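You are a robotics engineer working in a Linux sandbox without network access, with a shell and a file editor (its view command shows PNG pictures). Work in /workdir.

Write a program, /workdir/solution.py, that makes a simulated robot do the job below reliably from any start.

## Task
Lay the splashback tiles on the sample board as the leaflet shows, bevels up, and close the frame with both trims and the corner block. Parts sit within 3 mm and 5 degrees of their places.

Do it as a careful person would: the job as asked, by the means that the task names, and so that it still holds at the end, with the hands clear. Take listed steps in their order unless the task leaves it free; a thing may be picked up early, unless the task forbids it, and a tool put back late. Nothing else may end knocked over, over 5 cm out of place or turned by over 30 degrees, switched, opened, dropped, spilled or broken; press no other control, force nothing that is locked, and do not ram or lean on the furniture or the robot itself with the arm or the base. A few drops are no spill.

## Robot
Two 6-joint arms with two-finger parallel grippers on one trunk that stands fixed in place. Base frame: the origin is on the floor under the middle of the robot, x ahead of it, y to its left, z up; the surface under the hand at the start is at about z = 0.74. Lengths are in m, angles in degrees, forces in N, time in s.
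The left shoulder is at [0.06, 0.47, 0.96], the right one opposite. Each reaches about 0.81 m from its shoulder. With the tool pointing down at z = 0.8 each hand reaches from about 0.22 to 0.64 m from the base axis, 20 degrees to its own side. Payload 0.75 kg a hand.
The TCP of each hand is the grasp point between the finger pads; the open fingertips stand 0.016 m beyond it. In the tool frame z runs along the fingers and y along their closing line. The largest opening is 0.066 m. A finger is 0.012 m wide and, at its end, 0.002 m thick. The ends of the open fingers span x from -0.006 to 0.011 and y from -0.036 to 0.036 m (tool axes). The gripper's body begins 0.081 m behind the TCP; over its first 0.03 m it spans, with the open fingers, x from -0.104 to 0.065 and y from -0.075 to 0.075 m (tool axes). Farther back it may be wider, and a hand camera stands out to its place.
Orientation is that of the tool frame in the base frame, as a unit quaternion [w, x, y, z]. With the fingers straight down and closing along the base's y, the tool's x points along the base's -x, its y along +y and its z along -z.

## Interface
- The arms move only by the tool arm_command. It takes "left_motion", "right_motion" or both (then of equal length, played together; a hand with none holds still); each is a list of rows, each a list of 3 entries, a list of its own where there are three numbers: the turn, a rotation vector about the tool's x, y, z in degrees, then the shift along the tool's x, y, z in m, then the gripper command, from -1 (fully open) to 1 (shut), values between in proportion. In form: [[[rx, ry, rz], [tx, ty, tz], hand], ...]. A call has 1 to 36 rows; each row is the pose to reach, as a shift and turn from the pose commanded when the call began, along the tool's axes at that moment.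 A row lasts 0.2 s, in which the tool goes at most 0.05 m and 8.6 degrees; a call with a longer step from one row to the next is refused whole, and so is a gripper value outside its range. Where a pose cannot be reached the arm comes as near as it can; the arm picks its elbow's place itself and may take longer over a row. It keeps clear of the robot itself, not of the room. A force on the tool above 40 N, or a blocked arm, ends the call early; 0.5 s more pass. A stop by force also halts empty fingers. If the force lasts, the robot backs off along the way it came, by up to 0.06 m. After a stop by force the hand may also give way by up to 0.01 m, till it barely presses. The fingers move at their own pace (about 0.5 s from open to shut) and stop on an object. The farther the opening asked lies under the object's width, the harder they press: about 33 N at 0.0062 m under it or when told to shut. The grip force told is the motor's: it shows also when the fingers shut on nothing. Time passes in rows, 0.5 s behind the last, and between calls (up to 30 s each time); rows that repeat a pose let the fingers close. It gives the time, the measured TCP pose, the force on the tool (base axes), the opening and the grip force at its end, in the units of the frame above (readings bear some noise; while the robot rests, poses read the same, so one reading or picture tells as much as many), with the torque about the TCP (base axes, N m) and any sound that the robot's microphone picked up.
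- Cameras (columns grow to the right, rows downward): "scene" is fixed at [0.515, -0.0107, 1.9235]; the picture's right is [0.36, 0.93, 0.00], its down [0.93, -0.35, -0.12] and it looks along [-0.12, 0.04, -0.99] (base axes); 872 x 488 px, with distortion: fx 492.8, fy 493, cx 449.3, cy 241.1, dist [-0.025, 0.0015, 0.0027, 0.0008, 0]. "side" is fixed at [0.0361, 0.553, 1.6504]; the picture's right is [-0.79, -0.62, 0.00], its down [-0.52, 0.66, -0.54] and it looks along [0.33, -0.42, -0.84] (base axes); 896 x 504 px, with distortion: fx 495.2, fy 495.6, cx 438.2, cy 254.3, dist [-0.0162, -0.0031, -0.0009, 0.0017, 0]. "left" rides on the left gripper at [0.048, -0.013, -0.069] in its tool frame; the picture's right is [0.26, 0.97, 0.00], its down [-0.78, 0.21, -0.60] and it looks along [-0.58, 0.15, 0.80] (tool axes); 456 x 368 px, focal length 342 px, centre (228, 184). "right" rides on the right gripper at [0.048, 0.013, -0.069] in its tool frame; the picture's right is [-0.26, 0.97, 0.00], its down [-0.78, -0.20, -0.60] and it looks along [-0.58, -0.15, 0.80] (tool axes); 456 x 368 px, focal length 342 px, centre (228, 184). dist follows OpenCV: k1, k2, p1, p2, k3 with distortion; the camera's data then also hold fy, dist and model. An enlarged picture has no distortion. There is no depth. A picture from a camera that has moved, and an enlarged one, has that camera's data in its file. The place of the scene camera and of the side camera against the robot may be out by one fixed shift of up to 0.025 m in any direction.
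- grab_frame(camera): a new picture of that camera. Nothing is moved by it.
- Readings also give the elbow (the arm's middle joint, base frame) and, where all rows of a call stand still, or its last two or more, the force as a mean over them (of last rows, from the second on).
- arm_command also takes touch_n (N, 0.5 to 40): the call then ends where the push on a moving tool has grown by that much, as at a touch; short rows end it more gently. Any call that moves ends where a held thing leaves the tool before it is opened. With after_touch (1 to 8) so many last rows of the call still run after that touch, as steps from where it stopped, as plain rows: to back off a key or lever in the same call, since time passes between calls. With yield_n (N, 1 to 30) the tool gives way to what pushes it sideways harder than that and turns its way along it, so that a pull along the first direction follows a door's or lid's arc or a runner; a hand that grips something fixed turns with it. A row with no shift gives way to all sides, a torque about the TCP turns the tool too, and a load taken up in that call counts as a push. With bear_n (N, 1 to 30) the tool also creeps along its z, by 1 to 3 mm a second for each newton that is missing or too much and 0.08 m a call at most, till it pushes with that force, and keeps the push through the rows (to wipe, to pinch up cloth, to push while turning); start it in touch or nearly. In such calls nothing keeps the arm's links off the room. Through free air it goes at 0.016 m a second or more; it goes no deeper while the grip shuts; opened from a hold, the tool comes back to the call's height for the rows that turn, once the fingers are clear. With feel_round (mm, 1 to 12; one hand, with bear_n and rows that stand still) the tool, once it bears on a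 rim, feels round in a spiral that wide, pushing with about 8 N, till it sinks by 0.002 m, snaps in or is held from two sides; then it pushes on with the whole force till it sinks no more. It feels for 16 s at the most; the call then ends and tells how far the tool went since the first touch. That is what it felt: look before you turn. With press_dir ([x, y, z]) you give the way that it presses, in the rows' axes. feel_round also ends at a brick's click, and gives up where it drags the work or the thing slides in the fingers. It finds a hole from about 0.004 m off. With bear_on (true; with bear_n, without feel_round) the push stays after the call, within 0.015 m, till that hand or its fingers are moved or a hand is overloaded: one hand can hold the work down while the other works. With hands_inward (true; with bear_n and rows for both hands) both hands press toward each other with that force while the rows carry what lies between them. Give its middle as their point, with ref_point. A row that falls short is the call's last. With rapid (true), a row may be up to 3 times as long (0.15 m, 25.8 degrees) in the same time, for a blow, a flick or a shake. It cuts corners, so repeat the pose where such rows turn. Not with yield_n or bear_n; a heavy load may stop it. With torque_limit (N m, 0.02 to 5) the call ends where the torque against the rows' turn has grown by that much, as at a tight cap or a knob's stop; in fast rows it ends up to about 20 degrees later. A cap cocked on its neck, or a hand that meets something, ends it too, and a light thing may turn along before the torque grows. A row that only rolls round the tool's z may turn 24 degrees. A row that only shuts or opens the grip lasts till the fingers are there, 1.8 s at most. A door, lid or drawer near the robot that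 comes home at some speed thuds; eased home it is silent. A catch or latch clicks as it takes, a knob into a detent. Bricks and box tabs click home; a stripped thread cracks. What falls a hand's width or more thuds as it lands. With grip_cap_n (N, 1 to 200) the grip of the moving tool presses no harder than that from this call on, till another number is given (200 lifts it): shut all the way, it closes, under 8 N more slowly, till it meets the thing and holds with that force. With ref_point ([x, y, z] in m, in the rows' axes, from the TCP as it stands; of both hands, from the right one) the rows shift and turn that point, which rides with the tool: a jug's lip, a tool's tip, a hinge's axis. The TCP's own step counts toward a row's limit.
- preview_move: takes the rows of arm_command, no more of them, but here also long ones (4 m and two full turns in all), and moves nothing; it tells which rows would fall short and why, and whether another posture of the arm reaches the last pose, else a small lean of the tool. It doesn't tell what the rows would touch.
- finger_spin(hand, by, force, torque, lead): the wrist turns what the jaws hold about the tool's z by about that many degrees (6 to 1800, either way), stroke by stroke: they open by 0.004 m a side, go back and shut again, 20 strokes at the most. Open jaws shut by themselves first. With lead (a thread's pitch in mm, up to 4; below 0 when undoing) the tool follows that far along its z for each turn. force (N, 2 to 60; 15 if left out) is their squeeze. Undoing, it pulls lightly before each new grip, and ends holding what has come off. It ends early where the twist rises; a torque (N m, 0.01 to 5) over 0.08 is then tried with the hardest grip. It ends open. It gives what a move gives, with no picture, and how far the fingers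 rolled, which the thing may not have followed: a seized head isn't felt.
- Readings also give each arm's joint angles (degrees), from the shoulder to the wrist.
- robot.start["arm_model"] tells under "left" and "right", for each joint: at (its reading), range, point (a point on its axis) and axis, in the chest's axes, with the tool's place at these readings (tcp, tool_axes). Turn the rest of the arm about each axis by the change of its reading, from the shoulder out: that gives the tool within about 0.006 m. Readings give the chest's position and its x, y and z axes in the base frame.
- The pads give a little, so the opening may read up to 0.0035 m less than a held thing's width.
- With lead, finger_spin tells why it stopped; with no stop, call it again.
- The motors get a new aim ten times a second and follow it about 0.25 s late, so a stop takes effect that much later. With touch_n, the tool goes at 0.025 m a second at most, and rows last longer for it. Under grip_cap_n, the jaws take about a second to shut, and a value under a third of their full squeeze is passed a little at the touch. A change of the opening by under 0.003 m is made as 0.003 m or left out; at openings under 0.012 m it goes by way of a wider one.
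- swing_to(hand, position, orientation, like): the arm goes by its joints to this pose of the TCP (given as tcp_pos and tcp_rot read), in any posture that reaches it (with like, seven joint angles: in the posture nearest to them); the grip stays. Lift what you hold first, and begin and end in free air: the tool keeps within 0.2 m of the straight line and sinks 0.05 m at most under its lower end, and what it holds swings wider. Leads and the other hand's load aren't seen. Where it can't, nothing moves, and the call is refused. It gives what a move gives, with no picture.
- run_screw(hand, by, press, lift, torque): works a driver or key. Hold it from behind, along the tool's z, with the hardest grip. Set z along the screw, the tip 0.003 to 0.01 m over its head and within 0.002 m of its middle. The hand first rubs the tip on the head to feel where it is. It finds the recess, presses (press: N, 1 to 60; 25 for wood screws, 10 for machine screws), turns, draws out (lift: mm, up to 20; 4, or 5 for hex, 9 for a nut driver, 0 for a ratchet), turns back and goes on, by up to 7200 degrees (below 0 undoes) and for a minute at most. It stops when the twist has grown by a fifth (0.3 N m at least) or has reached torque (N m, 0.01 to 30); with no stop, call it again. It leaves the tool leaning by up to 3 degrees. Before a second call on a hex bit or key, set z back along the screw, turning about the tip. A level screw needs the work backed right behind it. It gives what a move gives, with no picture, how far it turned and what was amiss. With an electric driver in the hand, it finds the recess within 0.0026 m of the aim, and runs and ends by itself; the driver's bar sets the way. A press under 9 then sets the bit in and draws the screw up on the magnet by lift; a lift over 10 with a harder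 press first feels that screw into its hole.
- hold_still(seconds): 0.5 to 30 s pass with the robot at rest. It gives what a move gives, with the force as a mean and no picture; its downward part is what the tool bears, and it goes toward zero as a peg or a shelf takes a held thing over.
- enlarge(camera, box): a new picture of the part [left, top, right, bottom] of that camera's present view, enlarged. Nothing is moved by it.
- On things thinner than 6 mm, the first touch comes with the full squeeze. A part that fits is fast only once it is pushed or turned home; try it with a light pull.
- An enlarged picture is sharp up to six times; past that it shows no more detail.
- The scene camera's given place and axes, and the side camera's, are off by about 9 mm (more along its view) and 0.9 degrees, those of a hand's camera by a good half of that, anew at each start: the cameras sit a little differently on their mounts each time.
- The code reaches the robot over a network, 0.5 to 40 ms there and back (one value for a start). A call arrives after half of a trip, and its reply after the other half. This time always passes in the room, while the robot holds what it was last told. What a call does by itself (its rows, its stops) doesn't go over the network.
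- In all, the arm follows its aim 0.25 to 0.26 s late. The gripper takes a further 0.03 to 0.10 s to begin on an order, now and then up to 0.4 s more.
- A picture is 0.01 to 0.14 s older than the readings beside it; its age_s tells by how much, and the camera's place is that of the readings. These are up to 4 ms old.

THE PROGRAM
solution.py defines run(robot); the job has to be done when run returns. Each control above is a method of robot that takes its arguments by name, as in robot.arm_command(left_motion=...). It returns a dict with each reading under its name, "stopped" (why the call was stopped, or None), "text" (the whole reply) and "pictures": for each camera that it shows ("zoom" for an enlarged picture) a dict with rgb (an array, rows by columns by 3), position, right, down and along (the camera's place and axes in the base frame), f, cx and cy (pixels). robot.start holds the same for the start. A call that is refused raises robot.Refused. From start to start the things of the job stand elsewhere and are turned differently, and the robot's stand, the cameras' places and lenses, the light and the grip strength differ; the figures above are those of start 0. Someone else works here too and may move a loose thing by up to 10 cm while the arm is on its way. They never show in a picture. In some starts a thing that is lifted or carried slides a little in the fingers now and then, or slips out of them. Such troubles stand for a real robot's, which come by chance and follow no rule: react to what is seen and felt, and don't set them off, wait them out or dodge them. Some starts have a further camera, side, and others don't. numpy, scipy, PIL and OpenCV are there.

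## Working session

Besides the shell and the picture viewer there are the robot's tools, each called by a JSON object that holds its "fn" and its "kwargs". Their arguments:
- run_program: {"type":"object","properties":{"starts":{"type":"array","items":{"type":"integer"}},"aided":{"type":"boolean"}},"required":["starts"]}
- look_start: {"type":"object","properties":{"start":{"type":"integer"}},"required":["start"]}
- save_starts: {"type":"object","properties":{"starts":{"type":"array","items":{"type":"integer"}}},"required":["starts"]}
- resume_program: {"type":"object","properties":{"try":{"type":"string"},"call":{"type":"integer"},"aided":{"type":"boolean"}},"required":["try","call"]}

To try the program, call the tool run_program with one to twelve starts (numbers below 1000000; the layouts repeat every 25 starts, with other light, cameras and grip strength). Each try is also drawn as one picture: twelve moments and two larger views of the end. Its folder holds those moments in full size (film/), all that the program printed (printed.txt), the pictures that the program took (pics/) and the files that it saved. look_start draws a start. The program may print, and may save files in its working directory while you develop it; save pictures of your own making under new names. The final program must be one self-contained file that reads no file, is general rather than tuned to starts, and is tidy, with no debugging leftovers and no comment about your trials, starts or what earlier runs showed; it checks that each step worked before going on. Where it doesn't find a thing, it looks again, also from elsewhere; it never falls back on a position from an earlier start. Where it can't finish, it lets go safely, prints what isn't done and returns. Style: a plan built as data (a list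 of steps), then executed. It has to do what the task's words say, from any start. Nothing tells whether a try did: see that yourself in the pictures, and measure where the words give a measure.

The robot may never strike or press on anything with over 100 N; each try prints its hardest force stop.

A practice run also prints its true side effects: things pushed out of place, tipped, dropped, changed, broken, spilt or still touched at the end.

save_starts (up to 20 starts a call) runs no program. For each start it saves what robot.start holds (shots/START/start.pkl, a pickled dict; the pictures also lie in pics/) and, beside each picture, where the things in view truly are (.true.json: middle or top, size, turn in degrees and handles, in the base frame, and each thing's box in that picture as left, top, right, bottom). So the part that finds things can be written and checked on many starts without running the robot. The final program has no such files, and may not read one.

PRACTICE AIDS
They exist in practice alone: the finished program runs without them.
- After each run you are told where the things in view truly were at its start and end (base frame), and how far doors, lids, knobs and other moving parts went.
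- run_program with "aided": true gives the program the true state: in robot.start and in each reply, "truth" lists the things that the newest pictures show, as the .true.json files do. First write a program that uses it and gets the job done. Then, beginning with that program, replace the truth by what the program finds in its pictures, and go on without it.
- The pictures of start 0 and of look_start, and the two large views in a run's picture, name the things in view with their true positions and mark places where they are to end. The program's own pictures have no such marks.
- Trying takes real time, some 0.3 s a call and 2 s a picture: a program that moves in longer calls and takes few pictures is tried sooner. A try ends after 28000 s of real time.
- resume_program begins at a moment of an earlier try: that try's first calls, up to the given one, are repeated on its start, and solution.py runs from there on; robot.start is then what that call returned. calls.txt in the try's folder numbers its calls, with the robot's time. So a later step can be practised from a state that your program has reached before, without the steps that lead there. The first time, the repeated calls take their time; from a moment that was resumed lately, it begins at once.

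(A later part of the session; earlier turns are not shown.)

```bash
cd /workdir && cat src/g_arm.py src/h_plan.py
```

```text
# ---------------------------------------------------------------- one arm

OPEN = 66 * MM
JOINT_ZERO = np.array([0, 78.77, 11.23, 0, 0, 0]) * DEG
JOINT_LOW = np.array([-125, -105, 23, -120, 15, -170]) * DEG
JOINT_HIGH = np.array([125, -9.4, 155, 120, 122, 170]) * DEG
JOINT_LEVER = np.array([0.6, 0.55, 0.35, 0.2, 0.2, 0.1])
JOINT_STIFFNESS = np.array([70, 270, 260, 38, 38, 20])
JOINT_SIGN = {"left": np.array([-1, 1, 1, -1, 1, -1]), "right": np.ones(6)}
# What may part the true tool from the read one: joint zeros, the base, the fingers, and a local rest.
LOCAL_SPREAD = spread(0.7, 0.5, 0.15, 0.15)
ERROR_SPREAD = np.r_[np.array([1.5, 0.8, 0.8, 2.2, 2.2, 2.2]) * DEG, np.array([25, 25, 4]) * MM,
                     0.3 * DEG, 0.3 * DEG, spread(1, 1.5, 0.3, 0.3), LOCAL_SPREAD]


def between(start, end, share):
    return nudged(start, difference(end, start) * share)


class Arm:
    """Keeps track of an arm's command, friction and errors; poses are true ones, in the room."""

    def __init__(self, robot, side):
        self.robot, self.side = robot, side
        self.mount, self.offsets = camera_mount(side), []
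        self.errors, self.doubt = np.zeros(len(ERROR_SPREAD)), np.diag(ERROR_SPREAD ** 2)
        self.edges = np.zeros((2, 6))
        self.sense = np.zeros(6)
        self.opening = OPEN
        self.busy, self.calibrated = True, False
        self.load = self.grip = self.source = None
        self.troubles = []
        self.read(robot.start)
        self.aim = self.q - friction_band(self.q)[0]
        self.looked_at = self.q

    def read(self, reply):
        side = self.side
        q = np.radians(reply[f"{side}_joint angles"])[[0, 1, 3, 4, 5, 6]] * JOINT_SIGN[side] - JOINT_ZERO
        miss = reply[f"{side}_tcp_pos"] - forward(side, q)[:3, 3]
        self.q = q + np.linalg.pinv(rates(lambda v: forward(side, v), q)[:3]) @ miss
        self.width, self.stopped = reply[f"{side}_gripper_width"], reply.get("stopped")
        self.force = reply[f"{side}_contact_force"]

    def tool_at(self, q, errors=None):
        e = self.errors if errors is None else errors
        base = frame(turn([e[9], e[10], 0]), SHOULDERS[self.side] + e[6:9])
        tool = shifted(forward(self.side, q + e[:6]), -SHOULDERS[self.side]) @ nudged(np.eye(4), e[11:17])
        return nudged(base @ tool, e[17:])

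    def joints_at(self, pose):
        e = self.errors
        base = frame(turn([e[9], e[10], 0]), SHOULDERS[self.side] + e[6:9])
        tool = inverse(base) @ nudged(pose, -e[17:]) @ inverse(nudged(np.eye(4), e[11:17]))
        return joints_for(self.side, shifted(tool, SHOULDERS[self.side])) - e[:6]

    @property
    def tool(self):
        return self.tool_at(self.q)

    def bearing(self, point):
        x, y, _ = point - SHOULDERS[self.side]
        return np.arctan2(y, x)

    def expected_camera(self, view):
        """The pose of the hand's camera for this view, its covariance, and its rates over the errors.

        The arm creeps on after a reading; the view tells how far, once its usual offset is taken off.
        """
        read, nominal = forward(self.side, self.q), camera_mount(self.side)
        self.offsets.append(difference(inverse(read) @ view.given, nominal))
        crept = difference(view.given @ inverse(nudged(nominal, np.mean(self.offsets, 0))), read)
        q = self.q + np.linalg.pinv(rates(lambda v: forward(self.side, v), self.q), 0.02) @ crept
        kept = np.r_[np.ones(17), np.full(6, np.exp(-np.linalg.norm(q - self.looked_at) / (40 * DEG)))]
        self.errors, self.looked_at = self.errors * kept, q
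        self.doubt = self.doubt * np.outer(kept, kept) + np.diag((1 - kept ** 2) * ERROR_SPREAD ** 2)
        change = rates(lambda e: self.tool_at(q, e) @ self.mount, self.errors)
        covariance = change @ self.doubt @ change.T + np.diag(spread(0.15, 0.15, 0.04, 0.04) ** 2)
        return self.tool_at(q) @ self.mount, covariance, change

    def learn(self, expected, found):
        """Takes in where a fit, begun from expected_camera, has found the camera."""
        camera, covariance, change = expected
        gain = self.doubt @ change.T @ np.linalg.inv(covariance)
        self.errors = self.errors + gain @ difference(found.camera, camera)
        self.doubt = self.doubt - gain @ (covariance - found.covariance) @ gain.T

    def lag(self, q, sense):
        middle, half = friction_band(q)
        return middle - sense * half + np.where(sense > 0, self.edges[0], self.edges[1]) * np.abs(sense)

    def send(self, aims, opening=None):
        """Plays joint commands as rows, splitting any that is too long."""
        self.opening = self.opening if opening is None else opening
        grip = float(np.clip(1 - 2 * self.opening / OPEN, -1, 1))
        steps = []
        for last, aim in zip([self.aim] + list(aims), aims):
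            step = difference(forward(self.side, aim), forward(self.side, last))
            count = int(max(np.linalg.norm(step[:3]) / 0.045, np.linalg.norm(step[3:]) / (7.8 * DEG))) + 1
            steps += [last + (aim - last) * (k + 1) / count for k in range(count)]
        for first in range(0, len(steps), 36):
            origin = inverse(forward(self.side, self.aim))
            moves = [origin @ forward(self.side, aim) for aim in steps[first:first + 36]]
            rows = [[np.degrees(turn_vector(m[:3, :3])).tolist(), m[:3, 3].tolist(), grip] for m in moves]
            self.read(self.robot.arm_command(**{f"{self.side}_motion": rows}))
            self.aim = steps[first:first + 36][-1]
            if self.stopped:
                self.aim, self.sense = self.q - friction_band(self.q)[0], np.zeros(6)
                raise Trouble(f"the {self.side} arm was stopped: {self.stopped}")

    def set_fingers(self, opening):
        self.send([self.aim] * 2, opening)

    def follow(self, path, opening=None, free=True):
        """Runs along a path of joint angles, with each command set beyond its joint's friction."""
        path, start = np.clip(path, JOINT_LOW - DEG, JOINT_HIGH + 0.6 * DEG), self.q
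        idle = np.abs(path - start).max(0) * JOINT_LEVER < 0.25 * MM
        aims, anchor = [], start
        for q in path:
            moved = np.abs(q - anchor) > 0.02 * DEG
            self.sense = np.where(moved, np.sign(q - anchor), self.sense) * ~idle
            anchor = np.where(moved, q, anchor)
            aims.append(q - self.lag(q, self.sense))
        self.send(aims, opening)
        if free:
            moved = (self.q - start) * self.sense > 0.3 * DEG
            surprise = np.clip(self.q - path[-1], -0.6 * DEG, 0.6 * DEG) * moved * 0.3
            self.edges += surprise * np.array([self.sense > 0, self.sense < 0])

    def line(self, start, end, speed):
        """Joint angles along a straight line, easing into its end."""
        step = difference(end, start)
        length = max(np.linalg.norm(step[:3]), np.linalg.norm(step[3:]) * 0.15)
        shares = 1 - (1 - np.linspace(0, 1, int(length / (speed * 0.2)) + 3)[1:]) ** 1.5
        return [self.joints_at(between(start, end, share)) for share in shares]

    def loaded(self, q, force):
        """Where the soft joints have to be sent for the fingertips to exert this force at q."""
        return q + force @ rates(lambda v: forward(self.side, v) @ frame(None, TIP), q)[:3] / JOINT_STIFFNESS

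    def glide(self, pose, speed=0.06, **options):
        self.follow(self.line(self.tool, pose, speed), **options)

    def nudge(self, steps):
        """Adds these joint steps to the present commands, one row for each."""
        aims = [self.aim]
        for step in steps:
            sense = np.where(np.abs(step) * JOINT_LEVER > 0.1 * MM, np.sign(step), self.sense)
            aims.append(aims[-1] + step + (sense - self.sense) * friction_band(self.q)[1] * 0.6)
            self.sense = sense
        self.send(aims[1:])

    def settle(self, miss, tolerance, tries):
        """Shrinks miss(tool pose) without the shoulder and the elbow, whose jerks are too long for that."""
        for _ in range(tries):
            left = miss(self.tool)
            if np.abs(left).max() < tolerance:
                break
            ease = np.array([0.6 * (np.abs(left).max() > 1.6 * MM), 0, 0, 1, 1, 1])
            rate = np.array([miss(self.tool_at(self.q + step)) - left for step in np.diag(ease) * 1e-4]).T / 1e-4
            self.nudge([-ease * np.linalg.solve(rate.T @ rate + 0.04 ** 2 * np.eye(6), rate.T @ left)])

    def rock(self, force, spin):
        """Exerts this force and turns the hand by this angle, one way and then the other."""
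        swing = (self.loaded(self.q, force) - self.q) * (1, 0, 0, 1, 1, 1) + np.eye(6)[5] * spin
        self.nudge(np.outer(np.diff(np.sin(np.linspace(0, 2 * np.pi, 17))), swing))

    def dip(self, q, depth):
        """The joint step by which the shoulder alone lowers the tool by this depth."""
        return np.eye(6)[1] * depth / np.linalg.norm((forward(self.side, q)[:3, 3] - SHOULDERS[self.side])[:2])

    def descend(self, pose):
        """Goes down to the pose; tells by how much the tool stays above it."""
        self.glide(pose)
        for _ in range(2):
            if (self.tool - pose)[2, 3] > 1.2 * MM and self.force[2] < 11:
                self.nudge([self.dip(self.q, (self.tool - pose)[2, 3] - 0.5 * MM)])
        return (self.tool - pose)[2, 3]

    def swing(self, q):
        """Goes by the robot's own planning, after which the commanded pose is known exactly."""
        pose = forward(self.side, q)
        x, y, z, w = Rotation.from_matrix(pose[:3, :3]).as_quat()
        self.read(self.robot.swing_to(hand=self.side, position=pose[:3, 3].tolist(), orientation=[w, x, y, z]))
        self.aim, self.sense = q, np.zeros(6)


# ---------------------------------------------------------------- the hand's shape and reach

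DOWN = np.diag([-1.0, 1.0, -1.0])
FINGER_SHELL = np.array([(x, y, 15.7 - back) for back in (0, 2.5, 5, 8, 12, 17, 23, 30, 40)
                         for x in np.linspace(-2.2 - 0.36 * back, 8.7 + 0.2 * back, 5)
                         for y in (0, 1.9 + 0.44 * back)] + lattice((-32, 32, 4), (0, 26, 2), (-48, -48, 1))) * MM
BODY = [np.array(part) * MM for part in (
    lattice((-32, 32, 3), (-77, 77, 9), (-104, -74, 2)), lattice((33, 69, 4), (-30, 30, 5), (-92, -59, 2)),
    [(x, y, z) for x, z in ((-70, -83), (-106, -83), (-124, -108), (-90, -130), (-30, -100)) for y in (-24, 0, 24)],
    lattice((-45, 45, 3), (-35, 35, 2), (-200, -110, 4)))]
PLATE_FRONT, PLATE_TOP, COLUMN_RADIUS = 0.186, 0.845, 0.094
JOINT_EASE = np.array([10, 2, 6, 25, 10, 20]) * DEG


def hand_points(width):
    return np.vstack([finger(FINGER_SHELL, -1, width), finger(FINGER_SHELL, 1, width), *BODY])


def crowding(gap):
    """What a narrow gap costs."""
    return (max(3.5 * MM - gap, 0) / (1.5 * MM)) ** 2 if gap > 1.0 * MM else np.inf


def body_gap(arm, q, points):
    """How far these points of the tool stay from the arm's column and the plate on which it stands."""
    points = apply(forward(arm.side, q), points)
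    return min(np.maximum(points[:, 0] - PLATE_FRONT, points[:, 2] - PLATE_TOP).min(),
               np.hypot(*(points - SHOULDERS[arm.side]).T[:2]).min() - COLUMN_RADIUS)


def strain(arm, pose):
    """What a pose costs the arm: more near its limits and where it has had trouble, and endless beyond the limits."""
    q = arm.joints_at(pose)
    room = np.minimum(q - JOINT_LOW, JOINT_HIGH - q)
    if room.min() <= 0:
        return np.inf
    troubles = sum(np.abs((q - there) * JOINT_LEVER).max() < 0.05 for there in arm.troubles)
    return 0.6 * np.exp(-room / JOINT_EASE).sum() + 0.05 * q[3] ** 2 + 0.02 * q[5] ** 2 \
        + crowding(body_gap(arm, q, HAND) / 3 + MM) + 0.5 * troubles ** 3


def grip_styles(shape):
    """(cost, tool pose in the thing's frame) of the ways to take it across its width."""
    length, tall = shape.size[0], shape.size[2] > TILE_HEIGHT
    height = 6.5 * MM if tall else 1.6 * MM
    offsets = (0, -0.15, 0.15, -0.3, 0.3) if shape.size[1] < 0.1 * length else (0, -0.13, 0.13)
    tilts = np.array([0, 12, 22, 30, 37, 43, -12, -22, -30, -35]) * DEG
    rolls = np.array([0, -6, 6] if tall else [0]) * DEG
    styles = []
    for tilt, roll, offset in itertools.product(tilts, rolls, offsets):
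        rotation = rot_x(roll) @ rot_y(-tilt) @ DOWN
        tip = np.array([offset * length, 0, height + 5.5 * MM * abs(np.sin(tilt))])
        cost = 1.3 * tilt ** 2 + 0.2 * (tilt < 0) + 25 * abs(roll) + 15 * offset ** 2 + 10 * abs(offset) * length
        styles.append((cost, frame(rotation, tip - rotation @ TIP)))
    return styles


def squared(grip):
    """The grip as the pads make it: the thing midway between them, its width along their closing line."""
    held = inverse(grip)
    along, across = unit(held[:3, 0] * (1, 0, 1)), np.array([0, np.sign(held[1, 1]), 0])
    return inverse(frame(np.c_[along, across, np.cross(along, across)], held[:3, 3] * (1, 0, 1)))


def leanings():
    """Tool orientations, leaning to all sides and spun all round."""
    leans = [np.eye(3)] + [turn(heading(side * DEG) * tilt * DEG)
                           for tilt in (15, 25, 33, 40, 46) for side in range(0, 360, 15)]
    return np.array([lean @ rot_z(spin * DEG) @ DOWN for lean in leans for spin in range(0, 360, 30)])


LEANINGS = leanings()
HAND = hand_points(OPEN)
SHUT_FINGERS = hand_points(0.0)[:2 * len(FINGER_SHELL)]
GRASP_ROOM, RELEASE_ROOM = 11 * MM, 7 * MM
PUSH_HEIGHT, PUSH_RUN_UP = 2.8 * MM, 4 * MM
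DRAG_LENGTH, DRAG_LAG = 75 * MM, 5 * MM
# The turns that take a toppled part well past its balance, so that it falls on to its face when let go.
TIPPING = {"corner block": rot_y(68 * DEG), "long trim": rot_x(50 * DEG), "short trim": rot_x(50 * DEG)}
# (cost, spin, lean, distance back, distance inward) of the places to look from, the cheapest first.
LOOKOUTS = sorted((abs(spin) / 20 + abs(lean) / 12 + 20 * back + 10 * abs(pull), spin * DEG, lean * DEG, back, pull)
                  for spin in (0, -25, 25, -50, 50, -90, 90) for lean in (0, 12, -12, 24)
                  for back in (0, 0.025, 0.05, 0.09) for pull in np.arange(-0.06, 0.13, 0.02))
# Pairs of joint steps by which a route may leave its start and come to its goal: raised, or drawn in.
DETOURS = sorted(itertools.product(np.array([(0, 0, 0, 0, 0, 0), (0, -10, 0, 0, 10, 0), (0, -22, 0, 0, 22, 0),
                                             (0, -12, 18, 0, -4, 0), (0, -25, 37, 0, -8, 0),
                                             (0, -40, 60, 0, -12, 0)]) * DEG, repeat=2),
                 key=lambda pair: np.abs(pair).sum())


def fingertip(rotation, direction):
    """From the TCP to where the shut fingers first meet a tile's side, at the height of their lowest corner."""
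    points = SHUT_FINGERS @ rotation.T
    lowest = points[:, 2].min()
    points = points[points[:, 2] < lowest + TILE_HEIGHT - BEVEL[1] - PUSH_HEIGHT + 0.5 * MM]
    lead = points @ direction
    point = points[lead > lead.max() - 0.6 * MM].mean(0)
< truncated lines 287-305 >
...l pose start by shift."""
    cost: float
    arm: Arm
    part: Thing
    start: np.ndarray
    shift: np.ndarray


@dataclass
class Spot:
    """A pose in which a part may be left; one that goes on pins is let go above it, and drops."""
    cost: float
    pose: np.ndarray
    drop: float = 0.0


NO_STROKE = Stroke(np.inf, None, None, None, None)


def cheapest(options):
    best = min(options, key=lambda option: option.cost, default=None)
    return best if best and best.cost < np.inf else None


class Planner:
    """Chooses grips, spots and strokes that the arms can reach and that touch nothing else."""

    def __init__(self, room, arms):
        self.room, self.arms = room, arms

    def change(self, arm):
        return 0.5 * any(other.busy for other in self.arms if other is not arm)

    def hold(self, arm, part, grip, spots, taking=False):
        """(cost, spot, the part's pose there) of the best spot at which to have the part in this grip."""
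        points = hand_points(part.shape.size[1] + (GRASP_ROOM if taking else RELEASE_ROOM))
        best = (np.inf, None, None)
        for spot in spots:
            for turned in part.shape.turns if spot.cost < best[0] else ():
                pose = spot.pose @ turned
                tool = shifted(pose @ grip, UP * spot.drop)
                cost = spot.cost + strain(arm, tool) + 0.1 * (part is arm.load) * (1 - pose[:3, 0] @ part.pose[:3, 0])
                if cost < best[0]:
                    placed, level = apply(tool, points), self.room.support(pose[:3, 3])
                    body_height = placed[len(SHUT_FINGERS):, 2].min() - level
                    cost += crowding(min(self.room.clearance(placed, level, part), body_height / 3))
                if cost < best[0]:
                    best = (cost, spot, pose)
        return best

    def holds(self, part, spots, taking=False):
        """The same for each arm and style of grip that is possible at all."""
        found = {(arm, k): self.hold(arm, part, grip if taking else squared(grip), spots, taking)
                 for arm in self.arms for k, (_, grip) in enumerate(grip_styles(part.shape))}
        return {key: hold for key, hold in found.items() if hold[0] < np.inf}

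    def join(self, part, takes, puts, spots):
        styles = grip_styles(part.shape)
        return cheapest(Carry(takes[arm, k][0] + puts[arm, k][0] + styles[k][0] + self.change(arm), arm, part,
                              takes[arm, k][2], styles[k][1], spots)
                        for arm, k in takes if (arm, k) in puts)

    def carry(self, parts, spots):
        """The best way to bring one of the parts to one of the spots, if need be by way of a free place."""
        puts = self.holds(parts[0], spots)
        takes = {part: self.holds(part, [Spot(0, part.pose)], True) for part in parts}
        direct = cheapest(filter(None, (self.join(part, takes[part], puts, spots) for part in parts)))
        if direct or not puts or not any(takes.values()):
            return direct
        relays = []
        for spot in self.free_spots(parts[0]):
            midway = self.holds(parts[0], [spot], True)
            onward = self.join(parts[0], midway, puts, spots)
            for part in parts if onward else ():
                relay = self.join(part, takes[part], midway, [spot])
                if relay:
                    relay.cost += onward.cost
                    relays.append(relay)
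            if len(relays) >= 12 * len(parts):
                break
        return cheapest(relays)

    def gap(self, part, pose):
        return self.room.clearance(apply(pose, part.shape.sole), self.room.support(pose[:3, 3]), part)

    def free_spots(self, part, near=(0.3, 0), margin=8 * MM):
        """Free places on the table or the slab, the nearest first."""
        places = itertools.product(np.arange(0.25, 0.6, 0.0125), np.arange(-0.36, 0.37, 0.03))
        for x, y in sorted(places, key=lambda place: np.hypot(*np.subtract(place, near[:2]) * (1, 1.5))):
            level = self.room.support(np.array([x, y, 0]))
            for yaw in np.arange(0, part.shape.period, 30 * DEG):
                pose = flat(x, y, level, yaw)
                if apply(pose, part.shape.corners)[:, 0].min() > self.room.front and self.gap(part, pose) > margin \
                        and all(self.room.support(point) == level for point in apply(pose, 0.6 * part.shape.corners)):
                    yield Spot(0, pose)

    def table_spots(self, part, barred=lambda place: False, **options):
        spots = (spot for spot in self.free_spots(part, **options)
                 if spot.pose[2, 3] == TABLE_Z and not barred(spot.pose[:3, 3]))
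        return list(itertools.islice(spots, 120))

    def tipped_spots(self, part):
        """Spots in which a toppled part stands on an edge, about to fall on to its face."""
        tips = [frame(rotation, UP * -(part.shape.corners @ rotation[2]).min())
                for rotation in (TIPPING[part.kind], TIPPING[part.kind].T)]
        return [Spot(0, spot.pose @ tip)
                for spot in self.table_spots(part, near=part.place + (0.03, 0, 0), margin=25 * MM) for tip in tips]

    def sweep(self, part, start, end):
        """The least gap beside a part that slides from start to end."""
        count = int(np.linalg.norm(end[:3, 3] - start[:3, 3]) / (8 * MM)) + 3
        return min(self.gap(part, between(start, end, share)) for share in np.linspace(0, 1, count)[1:])

    def staging(self, part, goal):
        """Spots short of a tile's goal, where the fingers may find room and from which it can be pushed home."""
        offsets = [(-back, side) for back in (8, 10, 12, 14, 17, 21, 27, 35, 45, 60, 75, 90, 105)
                   for side in (0, -1.5, -2, -2.5, -3, -3.5, 2)]
        offsets += [(-back, way * side) for side in (8, 10, 12, 14, 17, 21) for way in (-1, 1) for back in (2, 3)]
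        spots = []
        for offset in np.array(offsets) * MM:
            pose, lane = (shifted(goal, self.room.board.pose[:3, :2] @ shift)
                          for shift in (offset, np.where(np.abs(offset) < 5 * MM, offset, np.sign(offset) * 5 * MM)))
            cost = np.abs(offset).max() / 0.03 + np.abs(offset).min() / 0.02 + crowding(self.gap(part, pose))
            if cost < np.inf and self.room.support(pose[:3, 3]) > TABLE_Z:
                cost += max(1 - self.sweep(part, pose, lane) / (2 * MM), 0) ** 2
            if cost < 8 and self.room.support(pose[:3, 3]) > TABLE_Z:
                spots.append(Spot(cost, pose))
        return sorted(spots, key=lambda spot: spot.cost)

    def stroke(self, part, costs, contacts, offset, shift):
        """The best stroke from one of the (cost, point) contacts; costs rate LEANINGS, offset places the TCP."""
        level, points, options = self.room.support(part.place), hand_points(0.0), []
        for arm, (extra, point) in itertools.product(self.arms, contacts):
            wrists = [p - LEANINGS @ (TIP + UP * WRIST_TO_TCP) - SHOULDERS[arm.side] for p in (point, point + shift)]
            for k in np.flatnonzero(np.linalg.norm(wrists, axis=2).max(0) < UPPER_ARM + FOREARM + 0.02):
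                options.append((costs[k] + extra + self.change(arm), k, arm, point))
        best = NO_STROKE
        for cost, k, arm, point in sorted(options, key=lambda option: option[0]):
            if cost >= best.cost:
                break
            start = frame(LEANINGS[k], point - offset(LEANINGS[k]))
            end = shifted(start, shift)
            cost += max(strain(arm, pose) for pose in (start, end))
            if cost < best.cost:
                cost += crowding(min(self.room.clearance(apply(pose, points), level, part) for pose in (start, end)))
            if cost < best.cost:
                best = Stroke(cost, arm, part, start, shift)
        return cheapest([best])

    def push(self, tile, goal, extra):
        """(stroke, direction, expected pose) of the next push on a tile's side that brings it nearer its goal."""
        error = (goal[:3, 3] - tile.place) * (1, 1, 0)
        twist = wrap(yaw_of(goal) - yaw_of(tile.pose), tile.shape.period)
        if abs(twist) > 20 * DEG or not self.room.rests(tile) or self.room.support(tile.place) == TABLE_Z:
            return None
        half = np.array(tile.shape.size[:2]) / 2
        faces = [(heading(yaw_of(tile.pose) + k * np.pi / 2), *np.roll(half, k)) for k in range(4)]
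        for ahead, depth, width in sorted(faces, key=lambda face: -error @ face[0] - abs(twist) * face[2] / 2):
            aside, left = np.cross(UP, ahead), error @ ahead
            if left + abs(twist) * width < 0.6 * MM or left < -0.5 * MM or left < 0.15 * abs(error @ aside):
                continue
            along = max(left, 0.3 * MM) if left < 25 * MM else min(left - 12 * MM, 35 * MM)
            moves = [np.clip(error @ aside + lane, -0.4 * along, 0.4 * along)
                     for lane in ((0,) if left < 25 * MM else (0, -3 * MM, 3 * MM))]
            ends = [nudged(tile.pose, np.r_[ahead * along + aside * across, 0, 0, twist]) for across in moves]
            gaps = [min(self.sweep(tile, tile.pose, end), 2.5 * MM) for end in ends]
            across, end = moves[np.argmax(gaps)], ends[np.argmax(gaps)]
            if max(gaps) < -3 * MM and along > 6 * MM:
                continue
            gyration = depth ** 2 + width ** 2
            ideal = np.clip(-(gyration * twist + depth * across) / along, 9 * MM - width, width - 9 * MM)
            shift = ahead * (along - ideal * twist + PUSH_RUN_UP + extra) + aside * (across - depth * twist)
            face = tile.place - ahead * (depth + PUSH_RUN_UP) + UP * PUSH_HEIGHT
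            contacts = [(abs(slide) * (along / gyration / (2 * DEG) + 20), face + aside * (ideal + slide))
                        for slide in np.arange(-28, 29, 7) * MM if abs(ideal + slide) < width - 4 * MM]
            costs = 1 - LEANINGS[:, 2, 2] ** 2 + 0.6 * np.abs(LEANINGS[:, :, 0] @ ahead) \
                + 3 * np.maximum(0.35 - LEANINGS[:, :, 2] @ ahead, 0)
            stroke = self.stroke(tile, costs, contacts, partial(fingertip, direction=ahead), shift)
            if stroke:
                return stroke, ahead, end
        return None

    def press(self, part, contacts, shift):
        """A stroke that bears on the part's top at one of the (cost, distance along it) contacts.

        It draws the part from a little behind its middle, so that a trim does not roll over.
        """
        def lowest(rotation):
            points = SHUT_FINGERS @ rotation.T
            return points[points[:, 2] < points[:, 2].min() + 0.6 * MM].mean(0)

        costs = 1.5 * (1 - LEANINGS[:, 2, 2] ** 2) + np.abs(LEANINGS[:, 2, 0])
        contacts = [(cost, apply(part.pose, (along, 0, part.shape.size[2])) - unit(shift) * 5 * MM)
                    for cost, along in contacts]
        return self.stroke(part, costs, contacts, lowest, shift)

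    def drag(self, part, spots):
        """The next stroke that draws a part toward a place where it lies flat and can be taken, or taken better."""
        puts, styles = self.holds(part, spots), grip_styles(part.shape)
        takeable = self.holds(part, [Spot(0, part.pose)], True)
        if not puts or takeable and self.room.support(part.place) > TABLE_Z:
            return None
        relay = np.inf if takeable else 5
        reach, now = max(part.shape.size[0] / 2 - 10 * MM, 0), self.gap(part, part.pose)
        contacts = [(0.3 * abs(share), share * reach) for share in (0, -0.5, 0.5, -1, 1)]
        front = min(self.room.front, apply(part.pose, part.shape.corners)[:, 0].min())
        best = NO_STROKE
        for length, angle in itertools.product((0.025, 0.05, 0.08, 0.12, 0.17, 0.25), np.arange(0, 360, 30) * DEG):
            end, cost = shifted(part.pose, heading(angle) * length), length / 0.03
            if cost < best.cost and apply(end, part.shape.corners)[:, 0].min() > front:
                cost += 2 * np.exp((min(now, 0) - self.sweep(part, part.pose, end)) / (3 * MM))
                end = self.room.levelled(end)
                promising = cost < min(best.cost, 30) and self.gap(part, end) > -MM
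                takes = self.holds(part, [Spot(0, end)], True) if promising else {}
                cost += min((take[0] + styles[k][0] + min(puts.get((arm, k), [np.inf])[0], relay)
                             for (arm, k), take in takes.items()), default=np.inf)
                shift = heading(angle) * min(length + DRAG_LAG, DRAG_LENGTH)
                stroke = cost < best.cost and self.press(part, contacts, shift)
                if stroke and cost + stroke.cost < best.cost:
                    best = replace(stroke, cost=cost + stroke.cost)
        return cheapest([best])

    def lookout(self, arm, rotation, point, distance=0.075):
        """A tool pose, turned about like this, from which the hand's camera shows the point; None if there is none."""
        best = Spot(np.inf, None)
        inward = unit((SHOULDERS[arm.side] - point) * (1, 1, 0))
        for cost, spin, lean, back, pull in LOOKOUTS:
            if cost >= best.cost:
                break
            turned = turn(np.cross(UP, inward) * lean) @ rot_z(spin) @ rotation
            pose = frame(turned, point - turned @ (-0.012 - 0.2 * back, 0, distance + back) + inward * pull)
            pose = shifted(pose, UP * max(self.room.ceiling - apply(pose, HAND)[:, 2].min(), 0))
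            x, y, depth = apply(inverse(pose @ arm.mount), point)
            cost += 8 * (max(-y / depth - 0.25, 0) + max(abs(x) / depth - 0.3, 0))
            if cost < best.cost and strain(arm, pose) < 4 and self.room.headroom(apply(pose, HAND)) > 0:
                best = Spot(cost, pose)
        return best.pose

    def route(self, arm, start, goal, points):
        """Joint angles from start to goal that keep these points of the tool clear of everything."""
        def gap(q):
            return min(self.room.headroom(apply(arm.tool_at(q), points)), body_gap(arm, q, points))

        wanted, best = min(gap(start), gap(goal), 20 * MM) - 2 * MM, (-np.inf, None)
        for out, back in DETOURS:
            knots = np.array([start, *np.clip([start + out, goal + back], JOINT_LOW, JOINT_HIGH), goal])
            times = np.r_[0, np.cumsum(np.abs(np.diff(knots, axis=0) * (1.6, 1.6, 1.3, 1, 1, 1)).max(1) + 1e-6)]
            shares = np.linspace(0, 1, int(times[-1] / (5.5 * DEG)) + 4)[1:]
            shares = (shares + (1 - np.cos(shares * np.pi)) / 2) / 2
            path = np.array([np.interp(shares * times[-1], times, column) for column in knots.T]).T
            for q in path[:-1]:
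                tool = arm.tool_at(q)
                lift = self.room.ceiling - apply(tool, points)[:, 2].min()
                q[1] -= max(lift, 0) / np.linalg.norm((tool[:3, 3] - SHOULDERS[arm.side])[:2])
            best = max(best, (min(map(gap, path)), list(path)), key=lambda pair: pair[0])
            if best[0] >= wanted:
                break
        return best[1]
```

```bash
cd /workdir && cat src/i_hands.py
```

```text
# ---------------------------------------------------------------- what the hands do

NEARBY = spread(0.8, 0.01, 0.01, 0.8)
HELD = np.array([6 * MM, 0.3 * MM, 3 * MM, 0.3 * DEG, 4 * DEG, 0.15 * DEG])
# Spin against the arm's heading, and tilt, of the views by which an arm learns its errors.
CALIBRATION = np.array([(0, 10), (70, 6), (140, -22), (-30, 25), (-85, 12)]) * DEG
PRESS_FORCE, PUSH_FORCE, FLOOR_FRICTION, TIP_STIFFNESS = 10.0, 30.0, 0.5, 2.0 / MM
HOVER, PIN_ENTRY, PIN_ENTERED, PIN_APPROACH = 15.5 * MM, 12.8 * MM, 10.3 * MM, 6.5 * MM
# How far below its release a load is sent on its pins, with the force along it and the turn that rock it there.
ROCKING = np.array([(0, 3, 0), (1.5, 0, 1.5), (3, 4, 0), (4, 0, 2)]) * (MM, 1, DEG)
PIN_SEARCH = np.array([(0, 0), (0, 0), (0.7, 0), (-0.7, 0), (0, 0.9), (0, -0.9), (1.4, 0), (-1.4, 0),
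                       (0.6, 0.6), (-0.6, -0.6), (0.6, -0.6), (-0.6, 0.6)]) * MM


def park_joints(side):
    sign = np.sign(SHOULDERS[side][1])
    return joints_for(side, frame(rot_z(-sign * 90 * DEG) @ DOWN, (0.08, 0.2 * sign, 1.02)))


def level_miss(pose, goal, points):
    """How far, seen from above, these points lie from where the goal would have them."""
    return (apply(pose, points) - apply(goal, points))[:, :2].ravel()


class Hands:
    """Moves one arm at a time while the other waits out of the scene camera's view."""

    def __init__(self, robot, room):
        self.robot, self.room = robot, room
        self.arms = [Arm(robot, side) for side in SHOULDERS]
        self.planner = Planner(room, self.arms)
        self.gone = []

    def outline(self, arm, opening=None):
        """Points of the hand and its load, in the tool frame."""
        points = hand_points(arm.width if opening is None else opening)
        return points if arm.load is None else np.vstack([points, apply(inverse(arm.grip), arm.load.shape.corners)])

    def hoisted(self, pose, points):
        return shifted(pose, UP * max(self.room.ceiling - apply(pose, points)[:, 2].min(), 0))

    def travel(self, arm, pose, opening=None):
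        """Rises clear of all things and goes to the pose, or to above it where it lies lower."""
        for other in self.arms:
            if other is not arm:
                self.park(other)
        arm.busy, points = True, np.vstack([self.outline(arm), self.outline(arm, opening)])
        start = self.hoisted(arm.tool, points)
        rise = arm.line(arm.tool, start, 0.08) if start[2, 3] > arm.tool[2, 3] + 6 * MM else []
        if rise and opening not in (None, arm.opening):
            arm.follow(rise)
            rise = []
        goal = arm.joints_at(self.hoisted(pose, points))
        arm.follow(rise + self.planner.route(arm, arm.joints_at(start), goal, points), opening)
        if arm.load:
            arm.load.pose = arm.tool @ inverse(arm.grip)
        if np.abs((arm.q - np.clip(goal, JOINT_LOW, JOINT_HIGH)) * JOINT_LEVER).max() > 0.03:
            raise Trouble(f"the {arm.side} arm does not get where it is sent")

    def withdraw(self, arm):
        """Rises clear of all things, and makes sure of the commanded pose."""
        points = self.outline(arm)
        arm.glide(self.hoisted(arm.tool, points))
        arm.swing(arm.aim)

    def park(self, arm):
        if arm.busy:
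            if arm.calibrated:
                self.put_aside(arm)
                self.travel(arm, arm.tool_at(park_joints(arm.side)), OPEN)
            arm.swing(park_joints(arm.side))
            arm.busy = False

    def picture(self, arm):
        return View(self.robot.grab_frame(camera=arm.side)["pictures"][arm.side])

    def glance(self, arm):
        """A view past the fingers, and where the camera is expected to be for it."""
        view = self.picture(arm)
        hide_fingers(view, arm.mount, arm.width)
        view.screens = [Thing("leaflet", self.room.leaflet @ frame(rot_x(90 * DEG)))]
        return view, arm.expected_camera(view)

    def look(self, arm, part=None, guesses=(), rough=False):
        """Corrects the arm's errors, notes what has gone, and finds the part from the best (pose, doubt) guess."""
        view, expected = self.glance(arm)
        camera, covariance, _ = expected
        start = align_roughly(view, camera, self.room.things) if rough else camera
        results, carried = [], part is not None and part is arm.load
        for pose, doubt in guesses or [(None, None)]:
            known = [thing for thing in self.room.things if thing is not part]
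            others = [replace(thing) for thing in known]
            twins = [replace(part, pose=pose)] if part else []
            doubts = {**dict.fromkeys(others[1:], NEARBY), **dict.fromkeys(twins, doubt)}
            found = fit([view], camera, covariance, others + twins, doubts,
                        (20, 12, 8, 4, 2, 2) if rough else (14, 8, 4, 2, 2), start, carried)
            self.gone = [thing for thing, copy in zip(known + [part], others + twins) if found.refutes(copy)]
            present = others[:1] + [thing for thing in others[1:] if not found.refutes(thing)]
            surprise = difference(found.camera, camera)
            plausible = surprise @ np.linalg.solve(covariance, surprise) < 20
            if plausible and found.share(*present, *twins) > 0.6 and all(
                    found.confirms(twin, 6 if carried else 10)
                    and twin.place[2] > self.room.support(twin.place) - 1.5 * MM for twin in twins):
                merit = sum(found.matched[twin].sum() for twin in twins) * (0.85 if doubt is ASKEW else 1)
                results.append((merit * (0.7 if carried and results else 1), found, twins))
                if found.share(*twins) > 0.85:
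                    break
        if not results:
            return False
        _, found, twins = max(results, key=lambda result: result[0])
        arm.learn(expected, found)
        if part:
            part.pose = arm.tool @ arm.mount @ inverse(found.camera) @ twins[0].pose if carried else twins[0].pose
        return True

    def inspect(self, arm, part, rotation):
        """Finds a part from close by: lying flat if the picture allows it, else askew."""
        lookout = self.planner.lookout(arm, rotation, part.place)
        if lookout is None:
            raise Trouble(f"there is no place from which to look at the {part.kind}")
        self.travel(arm, lookout, OPEN)
        guesses = [(pose, LYING) for pose in near_misses(self.room.levelled(part.pose), part.shape)]
        guesses.insert(len(guesses) if self.room.rests(part) else 0, (part.pose, ASKEW))
        if not self.look(arm, part, guesses):
            raise Trouble(f"the {part.kind} is not where it should be")

    def scout(self):
        """Goes over the table with the hands' cameras, for parts that the scene camera has not found."""
        for y, x in itertools.product(np.arange(-0.6, 0.61, 0.2), (0.3, 0.48, 0.66)):
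            sight = np.array([x, y, TABLE_Z])
            arm = min(self.arms, key=lambda arm: np.linalg.norm(sight - SHOULDERS[arm.side]))
            pose = self.planner.lookout(arm, rot_z(arm.bearing(sight)) @ DOWN, sight, 0.17)
            if pose is not None and self.room.missing(*STOCK):
                self.travel(arm, pose, OPEN)
                self.look(arm)
                view, (camera, *_) = self.glance(arm)
                self.room.mask(view, camera)
                self.room.search([view], camera)

    def calibrate(self, arm):
        """Finds the camera's place on the hand, then the arm's errors from views that agree with each other."""
        shoulder, board = SHOULDERS[arm.side], self.room.board.pose
        corner = apply(board, np.clip(apply(inverse(board), shoulder), (-0.17, -0.27, 0), (-0.03, -0.03, 0)))
        sights = sorted((p.place for p in self.room.parts), key=lambda p: np.linalg.norm(p - (corner + shoulder) / 2))
        fitting, agreed = 0, []
        for (spin, tilt), sight in zip(itertools.cycle(CALIBRATION), [corner] * 2 + sights[:2] + [corner] + sights):
            if agreed.count(False) == 2 or not any(agreed):
                arm.doubt, agreed = np.diag(ERROR_SPREAD ** 2), []
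            rotation = rot_z(arm.bearing(sight) + spin) @ rot_y(-tilt) @ DOWN
            lookout = self.planner.lookout(arm, rotation, sight, 0.12 if agreed else 0.2)
            if lookout is None:
                continue
            self.travel(arm, lookout, OPEN)
            if fitting < 0.7:
                shots = []
                for opening in (OPEN / 2, OPEN):
                    arm.set_fingers(opening)
                    shots.append((self.picture(arm), arm.width))
                arm.mount, fitting = fit_mount(shots, camera_mount(arm.side))
            agreed.append(fitting >= 0.7 and self.look(arm, rough=True))
            if sum(agreed) == len(CALIBRATION):
                arm.calibrated = True
                return
        raise Trouble(f"the {arm.side} arm cannot be calibrated")

    def check_load(self, arm):
        if not -5 * MM < arm.width - arm.load.shape.size[1] < 2 * MM:
            raise Trouble(f"the {arm.load.kind} is not held")

    def check_presence(self, part):
        if part in self.gone:
            raise Trouble(f"the {part.kind} has gone from under the hand")

    def take(self, arm, part, grip):
        width = part.shape.size[1]
        self.travel(arm, part.pose @ grip, width + GRASP_ROOM)
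        self.look(arm, part, [(part.pose, NEARBY)])
        self.check_presence(part)
        tool = part.pose @ grip
        arm.settle(lambda pose: level_miss(pose, tool, [TIP]), 2.5 * MM, 2)
        if arm.descend(tool) > 3 * MM:
            raise Trouble(f"the fingers do not get down round the {part.kind}")
        arm.set_fingers(width - 9 * MM)
        miss = (part.place - (arm.tool @ inverse(grip))[:3, 3]) @ arm.tool[:3, :3]
        arm.load, arm.grip, arm.source = part, squared(grip @ frame(None, -miss)), part.pose
        self.check_load(arm)

    def look_at_load(self, arm, closely=False):
        """Finds how the load lies in the fingers; only the scene camera tells how far along a trim is held."""
        part, grip = arm.load, squared(arm.grip)
        trim = part.kind.endswith("trim")
        self.check_load(arm)
        slips = [flat(slide * MM, 0, 0) for slide in ((0,) if trim else (0, -6, 6, -12, 12))]
        slips += [frame(rot_y(angle * DEG)) for angle in (-10, 10)]
        doubt = HELD * (1, 1, 1, 1, min(part.shape.size[0] / 0.05, 1), 1)
        if not self.look(arm, part, [(arm.tool @ inverse(grip) @ slip, doubt) for slip in slips]):
            raise Trouble(f"the {part.kind} does not lie well in the fingers")
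        if trim:
            part.pose = part.pose @ flat((inverse(part.pose) @ arm.tool - grip)[0] @ np.r_[TIP, 1], 0, 0)
            if closely:
                self.room.refine(part)
        arm.grip = inverse(part.pose) @ arm.tool

    def choose(self, arm, spots):
        """The best of the spots for the load as it is held, and the load's pose there."""
        _, spot, pose = self.planner.hold(arm, arm.load, arm.grip, spots)
        if spot is None:
            raise Trouble(f"the {arm.load.kind} cannot be set down as it is held")
        return spot, pose

    def lower(self, arm, height):
        """Brings the load straight down until its middle would be at this height."""
        arm.glide(shifted(arm.tool, UP * (height - (arm.tool @ inverse(arm.grip))[2, 3])), 0.03, free=False)
        arm.load.pose = arm.tool @ inverse(arm.grip)

    def release(self, arm):
        """Opens the fingers; a toppled part that is let go on its edge falls on to its face as they draw back."""
        part, arm.load = arm.load, None
        arm.set_fingers(part.shape.size[1] + RELEASE_ROOM)
        middle = apply(part.pose, part.shape.solids[0].middle)
        if part.toppled and part.pose[2, 2] < 0.8:
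            arm.glide(arm.tool @ flat(0, 0, -25 * MM), 0.03)
            part.toppled = False
        part.pose = flat(*middle[:2], self.room.support(middle), yaw_of(part.pose))

    def set_down(self, arm, pose):
        """Lowers the load on to a level place; tells whether it has met nothing on the way."""
        corners = arm.load.shape.corners
        arm.glide(shifted(pose, UP * HOVER) @ arm.grip)
        arm.settle(lambda tool: level_miss(tool @ inverse(arm.grip), pose, corners), 1.0 * MM, 5)
        self.lower(arm, pose[2, 3] - 2 * MM)
        return apply(arm.load.pose - pose, corners)[:, 2].max() < 4.5 * MM

    def thread(self, arm, pose, drop):
        """Lowers the load over its pins; tells whether they have entered.

        The shoulder alone brings it to them: its arc is known beforehand, however the joint jerks.
        """
        def arrival(tool):
            q = arm.joints_at(tool)
            return arm.tool_at(q + arm.dip(q, (tool @ inverse(arm.grip) - entry)[2, 3])) @ inverse(arm.grip)

        def height():
            return (arm.tool @ inverse(arm.grip) - pose)[2, 3]

        part, entry = arm.load, shifted(pose, UP * PIN_ENTRY)
        holes, q = [(x, 0, 0) for x in part.shape.holes], arm.joints_at(entry @ arm.grip)
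        arm.glide(arm.tool_at(q - arm.dip(q, PIN_APPROACH)))
        self.look_at_load(arm, closely=True)
        arm.settle(lambda tool: level_miss(arrival(tool), entry, holes), 0.7 * MM, 8)
        q, start = arm.q, height()
        for depth in start - np.array([6, 3]) * MM:
            if height() > PIN_ENTERED:
                arm.follow(np.linspace(arm.q, q + arm.dip(q, depth), 6)[1:], free=False)
        if height() > PIN_ENTERED:
            return False
        for depth, force, spin in ROCKING:
            arm.glide(shifted(pose, UP * (drop - depth)) @ arm.grip, 0.03, free=False)
            if height() < drop + 1.2 * MM:
                break
            arm.rock(pose[:3, 0] * force, spin)
        arm.glide(arm.tool, free=False)
        self.look_at_load(arm)
        misses = np.abs(apply(part.pose, holes) - apply(pose, holes))
        return misses[:, 2].mean() < 6.5 * MM + drop / 2 and (misses < (3.5 * MM, 3.5 * MM, TRIM_HEIGHT)).all()

    def put(self, arm, spots):
        """Brings the load to one of the spots, and lets go only once it is down."""
        part = arm.load
        for offset in PIN_SEARCH if spots[0].drop else PIN_SEARCH[:2]:
            _, pose = self.choose(arm, spots)
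            self.travel(arm, pose @ arm.grip)
            self.look_at_load(arm)
            spot, pose = self.choose(arm, spots)
            if np.abs(level_miss(part.pose, pose, [(-0.1, 0, 0), (0.1, 0, 0)])).max() > 0.02:
                self.travel(arm, pose @ arm.grip)
                self.look_at_load(arm)
            if self.thread(arm, pose @ flat(*offset, 0), spot.drop) if spot.drop else self.set_down(arm, pose):
                return self.release(arm)
        raise Trouble(f"the {part.kind} does not go down")

    def put_aside(self, arm):
        """Sets the load down without a look at it: on a free place, or else where it was taken."""
        part = arm.load
        if part and arm.width < arm.opening + 2 * MM:
            self.room.parts.remove(part)
            arm.load = None
        elif part:
            spots = itertools.islice(self.planner.free_spots(part), 120)
            _, spot, pose = self.planner.hold(arm, part, arm.grip, spots)
            pose = pose if spot else arm.source
            self.travel(arm, pose @ arm.grip)
            self.lower(arm, pose[2, 3])
            self.release(arm)

    def carry(self, plan):
        arm, part, planned = plan.arm, plan.part, plan.pose
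        part.pose = planned
        self.inspect(arm, part, (part.pose @ plan.grip)[:3, :3])
        if np.abs(level_miss(part.pose, planned, part.shape.corners)).max() < 4 * MM:
            self.take(arm, part, plan.grip)
            self.put(arm, plan.spots)

    def poise(self, arm, start):
        """Brings the shut fingertips over the start of a stroke, after a look from there."""
        self.travel(arm, start, OPEN)
        self.look(arm)
        arm.set_fingers(0.0)
        arm.settle(lambda pose: level_miss(pose, start, [TIP]), 2 * MM, 2)

    def push(self, stroke, ahead, expected):
        """Pushes a tile by its side, stopping short at first because the joints move in jerks; it forces nothing."""
        def shortfall(pose):
            return np.maximum((apply(end, [TIP]) - apply(pose, [TIP])) @ ahead, 0)

        arm, tile, start, end = stroke.arm, stroke.part, stroke.start, shifted(stroke.start, stroke.shift)
        self.poise(arm, start)
        self.check_presence(tile)
        if arm.descend(start) > 3.5 * MM:
            raise Trouble(f"the fingers do not get down beside the {tile.kind}")
        arm.glide(shifted(end, -ahead * 0.8 * MM), 0.025, free=False)
        for _ in range(3):
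            if np.linalg.norm(arm.force) + TIP_STIFFNESS * shortfall(arm.tool) > PUSH_FORCE:
                arm.troubles.append(arm.aim)
                break
            arm.settle(shortfall, 0.35 * MM, 1)
        arm.glide(shifted(arm.tool, UP * 0.03 - ahead * 3 * MM), 0.08)
        tile.pose = expected

    def bear_on(self, stroke):
        """Presses the shut fingertips on a part's top and draws them along, if the stroke has a shift."""
        arm, start = stroke.arm, shifted(stroke.start, -UP * 1.5 * MM)
        self.poise(arm, start)
        arm.glide(shifted(start, UP * 4 * MM))
        start = shifted(start, UP * max((arm.tool - start)[2, 3] - 4 * MM, 0) * (arm.force[2] > 11))
        down = -UP * PRESS_FORCE
        along = down + unit(stroke.shift) * PRESS_FORCE * FLOOR_FRICTION
        forces = [*np.linspace(0 * down, down, 6), down, along]
        arm.follow(arm.line(arm.tool, start, 0.02) + [arm.loaded(arm.joints_at(start), force) for force in forces]
                   + [arm.loaded(q, along) for q in arm.line(start, shifted(start, stroke.shift), 0.035)], free=False)
        height = (arm.tool - stroke.start)[2, 3]
        arm.follow([arm.loaded(arm.q, force) for force in (down, down / 2)]
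                   + arm.line(arm.tool, shifted(arm.tool, UP * 0.03), 0.05))
        return height
```

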